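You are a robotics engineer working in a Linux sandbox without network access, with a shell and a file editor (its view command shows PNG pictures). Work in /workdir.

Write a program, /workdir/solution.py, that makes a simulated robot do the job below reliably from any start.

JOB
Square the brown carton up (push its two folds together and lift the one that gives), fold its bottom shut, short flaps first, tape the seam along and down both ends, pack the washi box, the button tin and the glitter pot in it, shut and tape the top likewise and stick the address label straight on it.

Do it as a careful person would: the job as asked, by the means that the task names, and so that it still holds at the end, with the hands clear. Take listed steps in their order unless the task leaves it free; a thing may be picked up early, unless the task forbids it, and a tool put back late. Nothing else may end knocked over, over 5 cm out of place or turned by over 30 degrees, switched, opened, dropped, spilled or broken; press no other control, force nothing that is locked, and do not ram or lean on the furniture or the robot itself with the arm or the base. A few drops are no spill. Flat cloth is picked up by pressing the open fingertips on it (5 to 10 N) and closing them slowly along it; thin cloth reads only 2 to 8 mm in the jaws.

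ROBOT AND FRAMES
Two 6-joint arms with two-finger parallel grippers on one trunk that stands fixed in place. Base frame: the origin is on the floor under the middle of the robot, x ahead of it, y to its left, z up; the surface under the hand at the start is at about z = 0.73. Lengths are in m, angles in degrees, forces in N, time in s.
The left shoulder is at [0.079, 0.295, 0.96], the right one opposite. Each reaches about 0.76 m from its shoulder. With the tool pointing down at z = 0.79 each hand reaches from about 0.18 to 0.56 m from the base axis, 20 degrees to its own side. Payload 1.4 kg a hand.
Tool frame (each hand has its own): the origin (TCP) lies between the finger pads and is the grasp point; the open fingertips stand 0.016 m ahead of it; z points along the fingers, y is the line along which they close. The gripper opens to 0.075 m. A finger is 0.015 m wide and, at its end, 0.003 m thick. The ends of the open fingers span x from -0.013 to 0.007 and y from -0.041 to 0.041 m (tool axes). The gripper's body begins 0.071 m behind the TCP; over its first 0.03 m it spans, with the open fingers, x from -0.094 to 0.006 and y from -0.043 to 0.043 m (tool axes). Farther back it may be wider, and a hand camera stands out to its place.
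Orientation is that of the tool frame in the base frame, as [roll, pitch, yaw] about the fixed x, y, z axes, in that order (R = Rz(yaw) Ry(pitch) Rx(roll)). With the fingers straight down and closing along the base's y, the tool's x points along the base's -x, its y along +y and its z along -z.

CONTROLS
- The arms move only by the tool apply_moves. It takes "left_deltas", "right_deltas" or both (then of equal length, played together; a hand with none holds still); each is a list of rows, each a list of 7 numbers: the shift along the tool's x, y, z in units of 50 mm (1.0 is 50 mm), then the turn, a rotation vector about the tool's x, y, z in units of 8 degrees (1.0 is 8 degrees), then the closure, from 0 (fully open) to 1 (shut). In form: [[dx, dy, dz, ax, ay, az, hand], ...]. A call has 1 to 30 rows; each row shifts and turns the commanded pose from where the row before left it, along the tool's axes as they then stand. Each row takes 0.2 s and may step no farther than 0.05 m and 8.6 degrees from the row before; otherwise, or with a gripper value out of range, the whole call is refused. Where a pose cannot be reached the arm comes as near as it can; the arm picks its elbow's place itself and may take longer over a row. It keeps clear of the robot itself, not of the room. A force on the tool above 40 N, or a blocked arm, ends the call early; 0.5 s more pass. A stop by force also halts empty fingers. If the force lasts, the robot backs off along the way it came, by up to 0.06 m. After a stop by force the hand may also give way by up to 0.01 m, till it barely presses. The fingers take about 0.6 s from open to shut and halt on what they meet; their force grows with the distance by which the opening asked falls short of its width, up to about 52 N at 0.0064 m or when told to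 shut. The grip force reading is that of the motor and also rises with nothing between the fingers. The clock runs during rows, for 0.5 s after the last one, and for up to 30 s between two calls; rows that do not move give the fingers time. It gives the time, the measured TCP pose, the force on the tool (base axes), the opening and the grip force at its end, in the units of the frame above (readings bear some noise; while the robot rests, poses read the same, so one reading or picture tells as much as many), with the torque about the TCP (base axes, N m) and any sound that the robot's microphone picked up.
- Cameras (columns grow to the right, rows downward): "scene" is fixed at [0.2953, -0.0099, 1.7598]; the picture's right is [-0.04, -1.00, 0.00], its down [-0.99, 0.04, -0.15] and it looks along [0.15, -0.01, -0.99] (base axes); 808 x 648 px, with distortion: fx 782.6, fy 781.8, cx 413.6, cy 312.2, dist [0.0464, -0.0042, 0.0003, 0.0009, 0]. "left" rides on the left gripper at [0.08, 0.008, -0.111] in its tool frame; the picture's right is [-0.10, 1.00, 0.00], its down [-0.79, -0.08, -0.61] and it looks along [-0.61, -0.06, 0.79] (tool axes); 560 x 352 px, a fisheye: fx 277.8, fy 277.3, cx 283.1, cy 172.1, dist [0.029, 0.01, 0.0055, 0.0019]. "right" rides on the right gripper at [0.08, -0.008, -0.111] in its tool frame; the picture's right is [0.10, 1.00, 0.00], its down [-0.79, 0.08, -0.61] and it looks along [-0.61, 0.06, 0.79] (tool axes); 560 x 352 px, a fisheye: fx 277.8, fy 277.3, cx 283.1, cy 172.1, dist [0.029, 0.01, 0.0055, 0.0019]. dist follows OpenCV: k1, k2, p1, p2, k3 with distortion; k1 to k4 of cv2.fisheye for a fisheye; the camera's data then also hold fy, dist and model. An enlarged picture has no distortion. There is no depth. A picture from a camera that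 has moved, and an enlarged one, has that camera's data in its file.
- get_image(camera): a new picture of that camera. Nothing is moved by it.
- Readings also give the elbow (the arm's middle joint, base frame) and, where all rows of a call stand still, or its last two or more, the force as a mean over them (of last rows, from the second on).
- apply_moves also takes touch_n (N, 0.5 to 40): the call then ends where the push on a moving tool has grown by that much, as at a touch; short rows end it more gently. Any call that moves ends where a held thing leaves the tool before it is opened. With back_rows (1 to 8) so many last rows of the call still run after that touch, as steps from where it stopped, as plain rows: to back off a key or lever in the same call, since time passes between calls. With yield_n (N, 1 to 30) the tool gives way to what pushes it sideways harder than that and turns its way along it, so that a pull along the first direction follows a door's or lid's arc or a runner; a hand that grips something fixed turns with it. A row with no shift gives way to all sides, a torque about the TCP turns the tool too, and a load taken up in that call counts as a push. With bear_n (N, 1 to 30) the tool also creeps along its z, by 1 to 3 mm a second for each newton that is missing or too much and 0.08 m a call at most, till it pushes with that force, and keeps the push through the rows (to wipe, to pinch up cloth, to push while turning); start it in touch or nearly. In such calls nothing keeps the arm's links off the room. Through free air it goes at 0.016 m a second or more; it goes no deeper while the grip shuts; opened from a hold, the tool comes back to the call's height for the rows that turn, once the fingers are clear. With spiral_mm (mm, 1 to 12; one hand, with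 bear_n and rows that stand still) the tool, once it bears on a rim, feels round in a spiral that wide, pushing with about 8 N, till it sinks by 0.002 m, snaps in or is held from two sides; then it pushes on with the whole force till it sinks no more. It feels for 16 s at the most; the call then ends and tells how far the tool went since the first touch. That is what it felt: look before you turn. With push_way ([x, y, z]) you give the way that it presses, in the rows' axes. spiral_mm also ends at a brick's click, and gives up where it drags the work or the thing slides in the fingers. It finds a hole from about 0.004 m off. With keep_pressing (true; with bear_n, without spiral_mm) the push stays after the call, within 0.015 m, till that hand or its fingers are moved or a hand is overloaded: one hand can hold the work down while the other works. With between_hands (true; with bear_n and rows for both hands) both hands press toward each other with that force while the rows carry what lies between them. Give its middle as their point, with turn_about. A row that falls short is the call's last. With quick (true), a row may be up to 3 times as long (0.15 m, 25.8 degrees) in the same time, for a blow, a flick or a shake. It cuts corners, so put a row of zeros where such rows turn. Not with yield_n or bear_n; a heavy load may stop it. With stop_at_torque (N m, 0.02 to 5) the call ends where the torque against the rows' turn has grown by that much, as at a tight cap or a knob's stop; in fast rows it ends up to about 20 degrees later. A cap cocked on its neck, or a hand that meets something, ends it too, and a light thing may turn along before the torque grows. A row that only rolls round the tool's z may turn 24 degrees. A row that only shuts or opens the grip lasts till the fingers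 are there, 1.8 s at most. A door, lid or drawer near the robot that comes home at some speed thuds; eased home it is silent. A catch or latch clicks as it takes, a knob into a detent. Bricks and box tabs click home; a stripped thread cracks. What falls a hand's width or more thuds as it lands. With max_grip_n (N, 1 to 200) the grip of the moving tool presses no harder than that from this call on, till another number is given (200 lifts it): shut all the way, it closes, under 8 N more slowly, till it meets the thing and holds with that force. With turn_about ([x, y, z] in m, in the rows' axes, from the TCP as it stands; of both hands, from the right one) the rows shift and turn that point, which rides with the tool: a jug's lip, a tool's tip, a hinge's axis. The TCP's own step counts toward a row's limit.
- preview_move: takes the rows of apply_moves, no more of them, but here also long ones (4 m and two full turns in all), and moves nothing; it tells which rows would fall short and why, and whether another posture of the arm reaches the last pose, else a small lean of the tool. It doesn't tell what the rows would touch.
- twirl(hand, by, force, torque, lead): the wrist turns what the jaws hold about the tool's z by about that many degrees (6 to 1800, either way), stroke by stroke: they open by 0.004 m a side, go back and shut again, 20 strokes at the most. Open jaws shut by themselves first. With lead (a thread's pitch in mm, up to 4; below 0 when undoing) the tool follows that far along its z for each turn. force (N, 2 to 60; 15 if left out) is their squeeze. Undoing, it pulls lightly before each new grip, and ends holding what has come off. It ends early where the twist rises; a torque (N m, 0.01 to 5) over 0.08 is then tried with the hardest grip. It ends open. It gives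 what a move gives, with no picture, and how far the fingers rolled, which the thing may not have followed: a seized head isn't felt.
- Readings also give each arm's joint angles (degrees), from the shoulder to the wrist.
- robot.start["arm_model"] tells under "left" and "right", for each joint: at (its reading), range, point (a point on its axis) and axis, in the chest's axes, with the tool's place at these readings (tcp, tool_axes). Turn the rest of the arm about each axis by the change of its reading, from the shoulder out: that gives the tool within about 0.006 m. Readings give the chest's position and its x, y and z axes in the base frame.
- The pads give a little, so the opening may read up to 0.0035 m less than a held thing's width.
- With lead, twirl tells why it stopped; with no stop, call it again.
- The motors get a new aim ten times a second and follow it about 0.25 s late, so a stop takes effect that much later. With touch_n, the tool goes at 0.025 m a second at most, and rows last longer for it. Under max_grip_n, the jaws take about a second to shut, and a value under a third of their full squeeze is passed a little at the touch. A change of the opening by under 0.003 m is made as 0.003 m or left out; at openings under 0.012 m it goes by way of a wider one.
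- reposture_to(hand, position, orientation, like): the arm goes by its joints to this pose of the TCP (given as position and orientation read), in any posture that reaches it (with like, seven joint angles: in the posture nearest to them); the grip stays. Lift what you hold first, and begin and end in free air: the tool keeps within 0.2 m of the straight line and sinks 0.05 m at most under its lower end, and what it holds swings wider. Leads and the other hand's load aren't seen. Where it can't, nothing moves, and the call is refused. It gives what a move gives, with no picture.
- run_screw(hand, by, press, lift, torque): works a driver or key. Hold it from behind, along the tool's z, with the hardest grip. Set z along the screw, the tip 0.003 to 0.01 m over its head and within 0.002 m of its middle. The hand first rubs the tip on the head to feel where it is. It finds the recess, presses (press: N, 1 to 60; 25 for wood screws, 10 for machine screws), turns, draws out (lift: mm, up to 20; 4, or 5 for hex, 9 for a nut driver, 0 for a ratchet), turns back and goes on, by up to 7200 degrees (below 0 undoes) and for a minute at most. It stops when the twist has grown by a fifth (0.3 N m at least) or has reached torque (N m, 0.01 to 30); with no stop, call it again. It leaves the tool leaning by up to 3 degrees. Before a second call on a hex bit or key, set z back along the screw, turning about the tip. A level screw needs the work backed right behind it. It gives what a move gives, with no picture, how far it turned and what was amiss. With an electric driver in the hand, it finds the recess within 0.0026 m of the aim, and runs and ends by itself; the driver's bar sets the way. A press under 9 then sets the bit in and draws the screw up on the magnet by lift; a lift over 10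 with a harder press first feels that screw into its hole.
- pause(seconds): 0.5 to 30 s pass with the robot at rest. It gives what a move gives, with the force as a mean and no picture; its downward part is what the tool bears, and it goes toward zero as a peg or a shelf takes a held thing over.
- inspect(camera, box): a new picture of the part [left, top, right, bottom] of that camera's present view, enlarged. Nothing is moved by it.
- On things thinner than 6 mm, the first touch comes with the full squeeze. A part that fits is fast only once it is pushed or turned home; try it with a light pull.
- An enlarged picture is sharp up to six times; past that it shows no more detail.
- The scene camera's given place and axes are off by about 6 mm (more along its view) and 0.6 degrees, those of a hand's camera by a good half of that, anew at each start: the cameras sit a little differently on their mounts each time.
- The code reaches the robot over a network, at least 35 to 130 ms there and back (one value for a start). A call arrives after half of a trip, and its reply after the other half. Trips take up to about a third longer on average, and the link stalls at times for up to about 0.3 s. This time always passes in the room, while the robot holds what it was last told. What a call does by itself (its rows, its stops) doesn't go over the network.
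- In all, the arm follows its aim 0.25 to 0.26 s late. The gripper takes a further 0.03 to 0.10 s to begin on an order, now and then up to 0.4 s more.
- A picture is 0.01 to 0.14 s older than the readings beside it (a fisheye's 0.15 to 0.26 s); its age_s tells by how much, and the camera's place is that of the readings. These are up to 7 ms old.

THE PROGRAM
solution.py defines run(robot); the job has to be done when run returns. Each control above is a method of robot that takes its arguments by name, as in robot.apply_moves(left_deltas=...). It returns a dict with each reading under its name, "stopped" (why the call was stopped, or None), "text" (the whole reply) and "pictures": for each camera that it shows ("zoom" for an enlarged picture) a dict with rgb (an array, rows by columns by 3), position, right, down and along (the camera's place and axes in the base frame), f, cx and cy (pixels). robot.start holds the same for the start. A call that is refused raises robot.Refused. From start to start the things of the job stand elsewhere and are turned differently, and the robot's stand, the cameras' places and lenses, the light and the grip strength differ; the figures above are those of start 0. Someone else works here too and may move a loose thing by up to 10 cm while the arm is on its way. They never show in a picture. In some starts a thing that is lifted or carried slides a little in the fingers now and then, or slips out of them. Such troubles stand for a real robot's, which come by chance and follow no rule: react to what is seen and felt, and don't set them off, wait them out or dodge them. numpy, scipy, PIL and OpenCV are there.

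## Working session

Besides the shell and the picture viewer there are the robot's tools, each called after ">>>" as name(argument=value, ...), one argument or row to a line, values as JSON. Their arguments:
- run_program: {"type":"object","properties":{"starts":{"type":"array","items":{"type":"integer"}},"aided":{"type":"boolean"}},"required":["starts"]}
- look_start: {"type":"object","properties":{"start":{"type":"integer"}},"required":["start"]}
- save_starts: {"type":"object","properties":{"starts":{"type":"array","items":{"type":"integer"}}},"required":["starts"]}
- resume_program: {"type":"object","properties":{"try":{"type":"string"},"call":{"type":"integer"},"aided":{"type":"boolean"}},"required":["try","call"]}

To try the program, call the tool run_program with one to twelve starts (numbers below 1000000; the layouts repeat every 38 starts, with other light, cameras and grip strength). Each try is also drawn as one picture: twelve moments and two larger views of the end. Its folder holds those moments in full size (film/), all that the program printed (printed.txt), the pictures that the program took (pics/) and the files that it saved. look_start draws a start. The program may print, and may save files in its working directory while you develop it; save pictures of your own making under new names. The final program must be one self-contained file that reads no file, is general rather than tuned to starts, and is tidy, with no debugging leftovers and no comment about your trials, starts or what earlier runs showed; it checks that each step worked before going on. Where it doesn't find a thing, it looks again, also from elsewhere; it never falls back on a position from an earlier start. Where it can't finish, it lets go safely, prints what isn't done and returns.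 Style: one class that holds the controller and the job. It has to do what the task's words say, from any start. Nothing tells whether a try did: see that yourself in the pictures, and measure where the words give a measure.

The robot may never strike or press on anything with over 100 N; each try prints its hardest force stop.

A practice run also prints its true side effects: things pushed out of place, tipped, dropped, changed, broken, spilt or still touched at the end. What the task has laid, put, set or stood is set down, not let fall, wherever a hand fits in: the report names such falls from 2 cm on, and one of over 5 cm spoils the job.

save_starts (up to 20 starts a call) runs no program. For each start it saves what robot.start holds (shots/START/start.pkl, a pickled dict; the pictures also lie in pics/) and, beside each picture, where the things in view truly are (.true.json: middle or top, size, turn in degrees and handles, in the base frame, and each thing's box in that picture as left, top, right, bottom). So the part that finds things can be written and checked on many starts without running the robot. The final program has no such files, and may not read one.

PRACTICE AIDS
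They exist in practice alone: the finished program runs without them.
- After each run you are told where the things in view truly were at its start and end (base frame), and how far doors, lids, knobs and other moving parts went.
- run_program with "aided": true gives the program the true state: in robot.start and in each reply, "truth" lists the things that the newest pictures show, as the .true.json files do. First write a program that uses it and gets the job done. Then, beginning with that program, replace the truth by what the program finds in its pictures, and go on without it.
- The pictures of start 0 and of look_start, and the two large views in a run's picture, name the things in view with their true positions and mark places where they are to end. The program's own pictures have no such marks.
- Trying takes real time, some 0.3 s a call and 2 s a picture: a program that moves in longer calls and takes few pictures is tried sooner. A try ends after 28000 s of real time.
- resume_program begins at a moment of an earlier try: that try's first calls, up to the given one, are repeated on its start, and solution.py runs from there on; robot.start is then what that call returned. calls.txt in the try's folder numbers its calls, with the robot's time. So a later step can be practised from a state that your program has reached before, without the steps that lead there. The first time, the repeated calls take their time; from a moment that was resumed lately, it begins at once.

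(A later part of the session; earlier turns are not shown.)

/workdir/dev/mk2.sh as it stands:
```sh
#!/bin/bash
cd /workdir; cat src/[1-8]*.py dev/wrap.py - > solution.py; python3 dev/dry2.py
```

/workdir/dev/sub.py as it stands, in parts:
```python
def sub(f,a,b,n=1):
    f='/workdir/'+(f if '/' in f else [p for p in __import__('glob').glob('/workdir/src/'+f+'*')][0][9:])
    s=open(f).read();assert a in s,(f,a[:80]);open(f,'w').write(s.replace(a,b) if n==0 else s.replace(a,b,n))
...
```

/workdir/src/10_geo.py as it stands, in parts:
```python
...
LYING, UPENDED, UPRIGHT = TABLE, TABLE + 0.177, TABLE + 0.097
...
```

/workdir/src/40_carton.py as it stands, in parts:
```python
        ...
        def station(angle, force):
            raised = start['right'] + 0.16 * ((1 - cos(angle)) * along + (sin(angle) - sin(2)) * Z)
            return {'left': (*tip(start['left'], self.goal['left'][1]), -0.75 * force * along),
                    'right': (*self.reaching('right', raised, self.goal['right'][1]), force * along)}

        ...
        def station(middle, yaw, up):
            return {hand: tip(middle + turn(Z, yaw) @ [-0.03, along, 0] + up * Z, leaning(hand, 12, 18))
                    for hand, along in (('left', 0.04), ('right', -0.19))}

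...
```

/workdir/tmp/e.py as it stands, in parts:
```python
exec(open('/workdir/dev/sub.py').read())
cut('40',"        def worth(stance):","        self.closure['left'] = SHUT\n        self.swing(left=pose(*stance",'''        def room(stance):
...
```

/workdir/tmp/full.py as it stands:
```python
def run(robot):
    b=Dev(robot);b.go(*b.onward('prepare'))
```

```bash
cd /workdir && cat src/80_job.py src/40_carton.py
```

```text
    # The job

    def recover(self):
        """Draws the hands back after a stop, and puts down what they still carry."""
        for height in (0.06, 0.04, 0.02, 0):
            self.sag = {hand: (np.zeros(3), np.eye(3)) for hand in HANDS}
            try:
                self.lift(height, *(hand for hand in HANDS if not self.parked(hand)))
                if self.hold is not None and self.now['right_opening'] > 0.01:
                    self.swing(right=self.gun_grasp(self.gun_rest, self.hold, 0.1))
                    self.lay_gun(self.gun_rest)
                self.hold, self.pivot['right'], self.load['right'] = None, FINGERTIP * Z, (0 * Z, 0 * Z)
                for hand, (position, axes) in list(self.taken_from.items()):
                    if self.now[hand + '_opening'] > 0.01:
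                        self.travel(hand, position + 0.06 * Z, axes)
                        self.set_down(hand, (position, axes))
                self.taken_from.clear()
                self.rise(*HANDS)
                self.park()
                return self.realign()
            except (InterruptedError, self.robot.Refused):
                continue

    def insist(self, what, step, done, tries=4):
        """Repeats a step till a look shows that it has worked."""
        for _ in range(tries):
            try:
                step()
            except InterruptedError:
                self.recover()
            if done():
                return
        raise RuntimeError(f'{what} did not work')

    def find_goods(self):
        """Looks where the feeder and the goods that are not yet packed are."""
        self.find_label()
        for name in GOODS.keys() & self.things.keys():
            self.find_thing(name)

    def prepare(self):
        """Looks the table over, chooses the work place and clears the tape gun from it."""
        self.survey()
        self.gun = self.gun_rest = gun_at(np.clip(self.edge + 0.07, 0.3, 0.4), -0.65, 24)
        self.label = np.array([self.edge + 0.27, 0.2, LABEL_HEIGHT]), 0
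        self.find_label()
        mat = feeder_parts(*self.label)[0]
        self.things.update({name: Block(mat.top + size[2] * Z, 0, size) for name, size in GOODS.items()},
                           carton=Block(np.array([self.edge + 0.18, -0.24, TABLE]), 0, (0, 0, 0)))
        self.find_carton(LYING)
        self.calibrate()
        self.find_goods()
        nearest = min(self.things[name].top[1] - np.hypot(*self.things[name].size[:2]) / 2 for name in (*GOODS, 'feeder'))
        front = np.array([self.edge, np.clip(nearest - 0.19, -0.21, -0.15), TABLE])
        self.place = np.r_[np.clip(min(max(self.edge + 0.15, 0.435), self.edge + distance(front, self.things['leaflet']) - 0.2), 0.405, 0.47), front[1:]]
        self.bring_gun(self.gun_rest)

    def work_on_carton(self, what, step, done, *levels):
        """Repeats a step till a look at the carton shows that it has worked."""
        self.insist(what, step, lambda: self.find_carton(*levels) and done(), 7)

    def open_carton(self):
        def attempt():
            for _ in range(3):
                if self.shear < 20 and (np.linalg.norm(self.middle - place) > 0.025 or abs(self.yaw) > 10):
                    self.slide_flat(place)
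                    self.find_carton()
            self.square_up(next(gaps))

        place = np.r_[min(max(self.edge + 0.08, 0.415), self.place[0]), self.place[1:]]
        gaps = iter((0.018, 0.027, 0.014, 0.033) * 2)
        self.find_carton()
        self.work_on_carton('squaring the carton', attempt, lambda: self.shear > 75)
        self.work_on_carton('standing the carton up', self.stand_up, lambda: self.level == UPENDED, LYING, UPENDED)

    def fold(self):
        def squarely(step):
            if abs(self.yaw - 8) > 17 or np.linalg.norm((self.middle - self.place)[:2]) > 0.035:
                self.arrange(self.place, 8 - self.yaw)
            step()

        def short_flaps():
            if self.flaps[2:].max() > 3:
                self.spread_long_flaps()
                self.find_carton()
            squarely(self.fold_short_flaps)

        self.work_on_carton('folding the short flaps', lambda: squarely(short_flaps), lambda: self.flaps[:2].min() > 45)
        self.work_on_carton('folding the long flaps', lambda: squarely(self.fold_long_flaps), lambda: self.flaps[2:].min() > 35)

    def tape(self):
        """Tapes the seam from each end in turn. Where the tape does not take, the roller is run a little to either side."""
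        def attempt():
            self.bring_gun(self.gun_rest)
            self.find_carton()
            self.arrange(self.place, wrap(HEADING - self.yaw, 180))
            self.track = track + next(asides)
            self.tape_half()

        for by in (0, -180):
            self.arrange(self.place, wrap(HEADING - self.yaw, 180) + by)
            track, asides = self.track, iter((0, 0, 0.012, -0.012, 0, 0.024, -0.024, 0))
            self.insist('taping', attempt, self.half_taped, 8)

    def close_bottom(self):
        self.fold()
        self.tape()

    def turn_carton_over(self):
        self.arrange(self.place, wrap(HEADING - self.yaw, 180))
        self.work_on_carton('turning the carton over', lambda: self.turn_over(np.array([self.place[0], -0.34, TABLE])),
                            lambda: self.flaps.max() < 45, UPENDED, UPRIGHT)
        self.level = UPRIGHT

    def pack_goods(self):
        """Packs the goods in their order, but those within reach before one that lies behind them."""
        while rest := [name for name in GOODS if name in self.things]:
            self.find_goods()
            self.pack(next((name for name in rest if self.best_reach(name, self.things[name])[0] > 0), rest[-1]))

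    def close_top(self):
        self.find_carton()
        self.arrange(self.place, wrap(HEADING - self.yaw, 180))
        self.fold()
        self.tape()

    def put_gun_back(self):
        self.find_carton()
        self.arrange(self.place, 0)
        self.bring_gun(self.gun_home)

    def work(self):
        steps = [self.prepare, self.open_carton, self.close_bottom, self.turn_carton_over, self.pack_goods, self.close_top,
                 self.stick_label, self.put_gun_back]
        try:
            while steps:
                steps[0]()
                steps.pop(0)
            self.park()
        except (RuntimeError, InterruptedError, self.robot.Refused) as trouble:
            print(f'Stopped because {trouble}. Not done:', ', '.join(step.__name__.replace('_', ' ') for step in steps))
            self.recover()

    # The carton

    def plant(self, hand):
        """Lowers the fingertips in small steps till they lag behind their aim or bear on something."""
        least, free = np.inf, self.now[hand + '_contact_force'][2]
        for _ in range(16):
            self.shift(**{hand: -0.003 * Z})
            lag = self.lag(hand)[2]
            if lag - least > 0.004 or self.now[hand + '_contact_force'][2] > min(free, 4) + 13:
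                return self.tip_of(hand)[2]
            least = min(least, lag + 0.001)
        raise InterruptedError('the fingertips did not meet the table')

    def fork(self):
        """Parts the right hand's fingers: the outer one is to push the fold, the inner one keeps it from climbing."""
        self.closure['right'], self.pivot['right'] = 1 - FORK / SPAN, FINGERTIP * Z - FORK / 2 * Y

    def catch_fold(self, spot, along):
        """Pushes the right hand's fingertip from a spot against the fold. False where it passes over it."""
        axes = self.goal['right'][1]
        self.move(right=[self.reaching('right', spot - 0.01 * along + up * Z, axes) for up in (0.03, 0)])
        for _ in range(2):
            self.shift(right=0.005 * along)
            self.trim('right')
        reach = (self.tip_of('left') - self.tip_of('right')) @ along - 2 * (HALF_LENGTH + HALF_WIDTH) + 0.035
        self.shift(0.005, right=reach * along)
        return self.lag('right') @ along < -0.01

    def raise_fold(self, along, most):
        """Presses the folds together and lifts the right one.

        Returns 0 where the carton has opened, 1 where it stayed flat and -1 where the finger slipped over it."""
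        def station(angle, force):
            raised = start['right'] + 0.16 * ((1 - cos(angle)) * along + (sin(angle) - sin(2)) * Z)
            return {'left': (*tip(start['left'], self.goal['left'][1]), -0.75 * force * along),
                    'right': (*self.reaching('right', raised, self.goal['right'][1]), force * along)}

        start = {hand: self.tip_of(hand) - self.lag(hand) * Z for hand in HANDS}
        for angle, force in ((2, 10), (5, 12), (8, 0.8 * most), (9, most), (14, 14), (22, 9), (32, 6), (45, 4)):
            start['left'][2] += np.clip((self.now['left_contact_force'][2] - 11) / 4000, -0.001, 0.003)
            self.move(0.008, 3, **station(angle, force))
            apart = (self.lag('left') - self.lag('right')) @ along
            if not -0.03 < apart < 0.012:
                self.through([station(lower, 0) for lower in np.linspace(angle, 8, 3)], 0.012)
                return np.sign(apart)
        return 0

    def slide_flat(self, place):
        """Draws the flat carton to a place under two fingertips."""
        def station(middle, yaw, up):
            return {hand: tip(middle + turn(Z, yaw) @ [-0.03, along, 0] + up * Z, leaning(hand, 12, 18))
                    for hand, along in (('left', 0.04), ('right', -0.19))}

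        middle, yaw = self.middle, self.yaw
        self.closure.update(left=SHUT, right=SHUT)
        self.swing(**station(middle, yaw, 0.16))
        self.move(**station(middle, yaw, 0.035))
        self.trim(*HANDS)
        self.move(**station(middle, yaw, 0.022))
        depth = {hand: self.plant(hand) - TABLE for hand in HANDS}
        self.move(0.012, **{hand: [(*station(middle + (place - middle) * part, yaw * (1 - part), depth[hand])[hand], -9 * Z)
                                   for part in (0, 0.33, 0.67, 1)] for hand in HANDS})
        self.shift(0.012, **{hand: -self.lag(hand) * [1, 1, 0] for hand in HANDS})
        self.lift(0.12, *HANDS)

    def stop_fold(self, gap):
        """Plants the left fingertips a gap away from the carton's left fold. Returns how far across the carton they stand."""
        def pose(across, lean, forward, roll, up=0):
            return tip(self.at(across, HALF_LENGTH + gap, up), leaning('left', lean, forward, self.yaw) @ turn(Z, roll))

        def room(stance):
            tube = distance(balls(*pose(*stance), SHUT), Block(self.at(0, gap, 0.16), self.yaw, (0.256, 0.23))) - HAND_BALLS[:, 3]
            return (min(clearance(*pose(*stance), self.others('carton'), SHUT), tube[6:].min() + 0.015,
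                        (margin('left', *pose(*stance)) - 3) / 300, 0.018) - abs(np.subtract(stance, (0, 32, 8, 0))) @ [0.04, 1e-4, 1e-4, 1e-4])

        stance = max(product((0, -0.025, 0.025), (24, 32, 40), (8, 20, 32), (0, -15, -30)), key=room)
        self.closure['left'] = SHUT
        self.swing(left=pose(*stance, 0.16))
        self.move(left=pose(*stance, 0.028))
        self.trim('left')
        self.shift(left=-0.01 * Z)
        self.plant('left')
        return stance[0]

    def open_tube(self, across):
        """Opens the flat carton half way, trying the fold at several heights. Returns where its lower right fold is."""
        spot, along, axes = self.at(across, -0.287, 0), turn(Z, self.yaw) @ Y, leaning('right', 20, 0, self.yaw)
        self.closure['right'] = SHUT
        self.swing(right=tip(spot + 0.16 * Z, axes))
        self.move(right=tip(spot + 0.028 * Z, axes))
        self.trim('right')
        self.shift(right=-0.014 * Z)
        spot[2] = self.plant('right') + 0.012 + 0.16 * sin(self.shear - 5) * (self.shear > 9)
        self.lift(0.04, 'right')
        self.fork()
        for attempt in range(8):
            higher = self.raise_fold(along, min(19 + 2 * attempt, 25)) if self.catch_fold(spot, along) else -1
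            if not higher:
                return self.tip_of('right') - self.lag('right') - 0.16 * sin(45) * (Z - along)
            spot[2] += higher * max(0.0025 - 0.0005 * attempt, 0.001)
        raise InterruptedError('the carton did not open')

    def square_up(self, gap):
        """Opens the carton into a tube and bends it past square, so that it springs back to nearly square."""
        def wall(angle):
            return 0.16 * (sin(angle) * Z - cos(angle) * along)

        def corner(angle, squeeze=0, press=0):
            return (*self.reaching('right', hinge + wall(angle), leaning('right', np.interp(angle, [45, 85], [20, 32]), 5, self.yaw)),
                    squeeze * along - press * unit(wall(angle)))

        def on_top(angle, press=0, inboard=0.11, up=0):
            return (*tip(flat(hinge) + wall(angle) + inboard * along + (stop[2] + 0.007 + up) * Z, leaning('left', 34, 25, self.yaw)),
                    -press * unit(wall(angle)))

        along, across = turn(Z, self.yaw) @ Y, self.stop_fold(gap)
        stop = self.tip_of('left')
        if self.shear < 20:
            hinge = self.open_tube(across)
        else:
            self.fork()
            hinge = self.at(across, gap - HALF_LENGTH - 0.008, -0.006)
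            position, axes, _ = corner(self.shear)
            position = position - (gap + 0.012) * along
            self.swing(right=(position + 0.06 * Z, axes))
            self.trim('right')
            self.move(0.012, right=[(position, axes)] + [corner(angle, 4) for angle in np.linspace(self.shear, 58, 3)])
        self.move(0.012, right=[corner(58, 4), corner(72, 3, 1), corner(85, 1, 4), corner(95, 0, 5)])
        self.move(left=[(*tip(stop + aside * along + up * Z, self.goal['left'][1]), 0 * Z) for aside, up in ((0.015, 0.03), (0.025, 0.1))]
                  + [on_top(95, 0, 0.26, 0.03), on_top(95, up=0.03)])
        self.move(0.008, left=on_top(95, 10))
        stages = ((105, 10), (115, 9), (125, 6), (135, 3))
        self.move(0.012, left=[on_top(*stage) for stage in stages], right=[corner(angle, 0, 4) for angle, _ in stages])
        self.wait(15)
        self.move(0.015, left=[on_top(angle, 3) for angle in (120, 105, 92)], right=[corner(angle, 0, 3) for angle in (120, 105, 92)])
        self.move(0.015, left=on_top(90, up=0.05), right=(corner(88)[0] + 0.05 * Z, *corner(88)[1:]))
        self.pivot['right'] = FINGERTIP * Z

    def stand_up(self):
        """Takes the lying tube by its upper flap and rears it onto its far end."""
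        def held(crease, pitch, yaw=0):
            axes = axes_from(turn(Z, yaw) @ turn(Y, pitch) @ X, -turn(Z, yaw) @ Y)
            return crease - 0.05 * axes[:, 2], axes

        def reared(angle):
            return self.place - HALF_WIDTH * X + turn(Y, angle) @ [-FLAP - WALL - 0.004, 0, 0.16]

        crease, yaw = self.at(-WALL / 2, -0.16 * cos(self.shear), 0.16 * sin(self.shear) + 0.004), self.yaw
        ahead, axes = turn(Z, yaw) @ X, held(crease, 28, yaw)[1]
        mouth = crease - 0.047 * ahead + 0.01 * Z
        self.closure['right'] = OPEN
        steep = held(crease, np.interp(crease[0], [0.35, 0.41], [45, 28]), yaw)[1]
        self.swing(right=(mouth - 0.065 * ahead + 0.1 * Z, steep))
        self.move(right=(mouth - 0.065 * ahead + 0.005 * Z, steep))
        self.trim('right')
        self.move(0.012, right=(mouth, axes))
        self.grip(20, right=SHUT)
        self.move(0.015, right=[held(crease + 0.05 * Z - 0.03 * ahead, 42, yaw)] + [
            held(reared(angle), pitch) for angle, pitch in ((30, 55), (45, 68), (60, 80), (75, 82), (90, 82))])
        self.grip(right=0.5)
        self.shift(right=-0.065 * self.goal['right'][1][:, 2])

    def clasp(self, axle, yaw, reach, force=0):
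        """Poses of both hands, their fingertips facing each other along an axle."""
        along = turn(Z, yaw) @ Y
        axes = {hand: leaning(hand, 40, 12, 0.8 * yaw) if SIDE[hand] * yaw > 0
                else leaning(hand, 40 + 0.15 * abs(yaw), 12 + 0.45 * abs(yaw)) for hand in HANDS}
        return {hand: (*tip(axle + SIDE[hand] * reach * along, axes[hand]), -SIDE[hand] * force * along) for hand in HANDS}

    def through(self, stations, step=0.02):
        return self.move(step, **{hand: [station[hand] for station in stations] for hand in HANDS})

    def turn_over(self, landing):
        """Lifts the carton between the fingertips so that its bottom swings down, and rolls it onto the table."""
        def held(ahead, height, reach=HALF_LENGTH, force=12):
            return self.clasp(landing + ahead * X + height * Z, 0, reach, force)

        axle = self.at(-0.018, 0, -0.081)
        self.closure.update(left=SHUT, right=SHUT)
        self.swing(**self.clasp(axle + 0.13 * Z, self.yaw, HALF_LENGTH + 0.05))
        self.move(**self.clasp(axle, self.yaw, HALF_LENGTH + 0.03))
        self.trim(*HANDS)
        self.through([self.clasp(axle + up * Z, self.yaw, HALF_LENGTH, force) for up, force in ((0, 0), (0, 12), (0.075, 12))], 0.008)
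        self.through([held(-0.08, 0.17), held(-0.085, 0.148)], 0.012)
        self.wait(1.5)
        self.through([held(-0.045, 0.126), held(-0.005, 0.102), held(0.018, 0.078), held(0.018, 0.078, force=0)], 0.008)
        self.expect_carton(landing)
        self.through([held(0.018, 0.08, HALF_LENGTH + 0.035, 0), held(0.018, 0.21, HALF_LENGTH + 0.05, 0)])

    def slide(self, place, by):
        """Takes the standing carton between the fingertips, draws it to a place and turns it.

        Returns the angle by which it was turned, which the reach of the arms may keep below the one asked."""
        grip = wrap(self.yaw + np.clip(by, -16, 16), 90) - np.clip(by, -16, 16)
        half = HALF_LENGTH if abs(wrap(grip - self.yaw, 180)) < 45 else HALF_WIDTH
        by = np.clip(grip + by, -48, 48) - grip
        middle, clear = self.middle - 0.028 * Z, 0.065 + 0.045 * cos(self.flaps.min())
        way = (place - middle) * [1, 1, 0]
        self.closure.update(left=SHUT, right=SHUT)
        self.swing(**self.clasp(middle + clear * Z, grip, half + 0.035))
        self.move(**self.clasp(middle, grip, half + 0.028))
        self.trim(*HANDS)
        self.move(0.012, **self.clasp(middle, grip, half - 0.01))
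        self.through([self.clasp(middle + way * part, grip + by * part, half - 0.01) for part in np.linspace(0.2, 1, 5)]
                     + [self.clasp(middle + way, grip + by, half + 0.025)], 0.012)
        self.expect_carton(place)
        self.move(**self.clasp(middle + way + clear * Z, grip + by, half + 0.03))
        return by

    def arrange(self, place, by):
        """Brings the standing carton to a place and turns it by an angle, in as many goes as it takes."""
        for _ in range(8):
            if abs(by) < 8 and np.linalg.norm((self.middle - place)[:2]) < 0.022:
                return
            before = self.yaw
            asked = self.slide(place, by)
            self.find_carton()
            by -= asked + wrap(self.yaw - before - asked, 180)
        raise RuntimeError('the carton could not be brought into place')

    def at(self, across, along, up):
        """A point given from the middle of the carton's rim, or of its lower wall while it lies."""
        return self.middle + turn(Z, self.yaw) @ [across, along, up]

    def spread_long_flaps(self):
        """Bends the long flaps a little outward, so that the short ones pass between them."""
        def station(across, up):
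            return {'left': tip(self.at(-across, 0.03, up), leaning('left', 38, 0, self.yaw)),
                    'right': tip(self.at(across, 0.03, up), leaning('right', 30, 25, self.yaw))}

        self.closure.update(left=SHUT, right=SHUT)
        self.swing(left=tip(self.at(-0.055, 0.11, 0.12), leaning('left', 38, 0)),
                   right=tip(self.at(0.04, -0.08, 0.12), leaning('right', 30, 25)))
        self.through([station(0.05, 0.11), station(0.05, 0.06)])
        self.through([station(0.112, 0.06), station(0.05, 0.06), station(0.05, 0.11)], 0.012)

    def fold_short_flaps(self):
        def station(angle, radius=0.06):
            return {hand: tip(self.at(0, SIDE[hand] * (0.111 - radius * sin(angle)), radius * cos(angle)),
                              leaning(hand, 28, 15)) for hand in HANDS}

        self.closure.update(left=SHUT, right=SHUT)
        self.swing(**station(-30, 0.11))
        self.move(**station(-35))
        self.trim(*HANDS)
        self.through([station(angle) for angle in range(-20, 131, 15)], 0.012)
        self.wait(5)
        self.through([station(angle) for angle in (100, 70, 40)] + [station(20, 0.12)])

    def fold_long_flaps(self):
        """The right hand holds the short flaps down till the near flap covers them, then fetches the far one."""
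        def near(angle, radius=0.066, force=0, lean=0):
            return (*tip(self.at(radius * sin(angle) - 0.086, 0.058, radius * cos(angle)), leaning('left', 32, lean, self.yaw)),
                    force * turn(Z, self.yaw) @ [cos(angle), 0, -sin(angle)])

        def far(angle, radius=0.06, force=0):
            axes = leaning('right', 35, np.interp(angle, [20, 90], [24, 10]), self.yaw)
            return (*tip(self.at(0.086 - radius * sin(angle), 0.03, radius * cos(angle)), axes),
                    force * turn(Z, self.yaw) @ [-cos(angle), 0, -sin(angle)])

        bar, ahead = slanting('right', 50, 10, self.yaw), turn(Z, self.yaw) @ X
        self.closure.update(left=SHUT, right=SHUT)
        tilting = [near(-19, 0.061), near(-6, 0.052), near(20, 0.05), near(52, 0.053)]
        closing = [near(58, 0.061, 2), near(66, force=4), near(78, force=6), near(92, force=9), near(92, 0.06, 9, 28)]
        if self.flaps[3] > 35:
            self.swing(left=near(-21, 0.14), right=far(20, 0.11))
            self.move(0.012, left=near(-28, 0.085), right=[far(50), far(92, 0.05, 12)])
            self.move(0.008, left=tilting + closing)
        else:
            if self.flaps[2] > 35:
                self.swing(left=near(20, 0.11))
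                self.move(0.012, left=near(50))
            else:
                self.swing(left=near(-21, 0.14), right=tip(self.at(0.03, 0.052, 0.12), bar))
                self.trim(*HANDS)
                self.move(0.015, left=near(-28, 0.085), right=tip(self.at(0.03, 0.052, -0.022), bar))
                self.move(0.008, left=tilting)
                self.move(right=tip(self.at(0.04, 0, 0.12), bar))
            self.swing(right=far(0, 0.13))
            self.move(right=[far(-18, 0.12), far(-36, 0.072), far(-18)])
            self.move(0.008, left=closing, right=[far(-6, force=2), far(0, force=3), far(0, force=2), far(-3)])
            pull = 3
            for angle, force in ((15, 1), (35, 3), (50, 4), (62, 5), (76, 6), (92, 8)):
                position, axes, push = far(angle, np.interp(angle, [15, 50, 76], [0.06, 0.044, 0.052]), force)
                self.move(0.012, right=(position, axes, push - pull * min(1.4 * cos(angle), 1) * ahead))
                pull = np.clip(pull + 250 * self.lag('right') @ ahead, 0, 12)
        self.wait(10)
        self.move(left=near(25, 0.1, lean=15), right=far(20, 0.11))
```

```bash
cd /workdir && export OMP_NUM_THREADS=1 && cat dev/sub.py && python3 - <<'E'
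exec(open('dev/sub.py').read())
sub('80',"if self.flaps[2:].max() > 3:","if self.flaps[2:].max() > (3 if self.level == UPRIGHT else 8):")
sub('40',"station(0.112, 0.06), station(0.05, 0.06)","station(0.106, 0.06), station(0.05, 0.06)")
E
dev/mk2.sh < tmp/full.py | tail -5; cat dev/sm; cat dev/lg2; cat dev/drops
```

```text
def sub(f,a,b,n=1):
    f='/workdir/'+(f if '/' in f else [p for p in __import__('glob').glob('/workdir/src/'+f+'*')][0][9:])
    s=open(f).read();assert a in s,(f,a[:80]);open(f,'w').write(s.replace(a,b) if n==0 else s.replace(a,b,n))
def cut(f,a,b,new):
    f='/workdir/'+(f if '/' in f else [p for p in __import__('glob').glob('/workdir/src/'+f+'*')][0][9:])
    s=open(f).read();i=s.index(a);j=s.index(b,i+1) if b else len(s);open(f,'w').write(s[:i]+new+s[j:])
eased call 196 right 5 [-36.  83.  14.  98.  51. -36.] 1.036
eased call 196 right 19 [-37.  70.  14. 112.  51. -38.] 1.114
eased call 257 right 10 [-36.  73.  14. 102.  45. -32.] 1.058
label left 0 0 20 -1 [ 470 -150] [215.   1.  70.]
dry ok 438 calls 896 s
#!/bin/bash
# summary of a run's log: dev/sm 076_start13 [pattern]
cd /workdir; sed 's/\[ */[/g; s/  */ /g; s/-999/?/g; s/array//g; s/np.float64//g' runs/$1/log.txt | grep -E "${2:-^ (carton|trouble|held|eye|gun|taped|thing|packed|recover|draw|label|LABEL)|stopped|out of|leant}" | grep -v "recover:" | cut -c1-${3:-170}
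#!/bin/bash
# dev/lg2 RUN FROM TO [width]
cd /workdir; sed 's/\[ */[/g; s/  */ /g; s/-999/?/g; s/^ //' runs/$1/log.txt | awk -v a=$2 -v b=$3 '$1~/^[0-9]+$/{p=($1>=a&&$1<=b)} p' | cut -c1-${4:-125}
#!/bin/bash
cd /workdir; for d in runs/$1_*; do s=$(basename $d); echo == $s; dev/sm $s "^ (DROP|trouble|gun (None|CHEAT|flipped|on))|stopped|drag:tr|turn_gun_:sw" 100 | sed 's/.*drag:tr.*/DRAG/; s/.*turn_gun_:sw.*/TURN/' | cut -c1-75 | uniq | tr '\n' ';' | sed 's/ DROP/\nDROP/g; s/ gun//g' | cut -c1-420; echo; done
```

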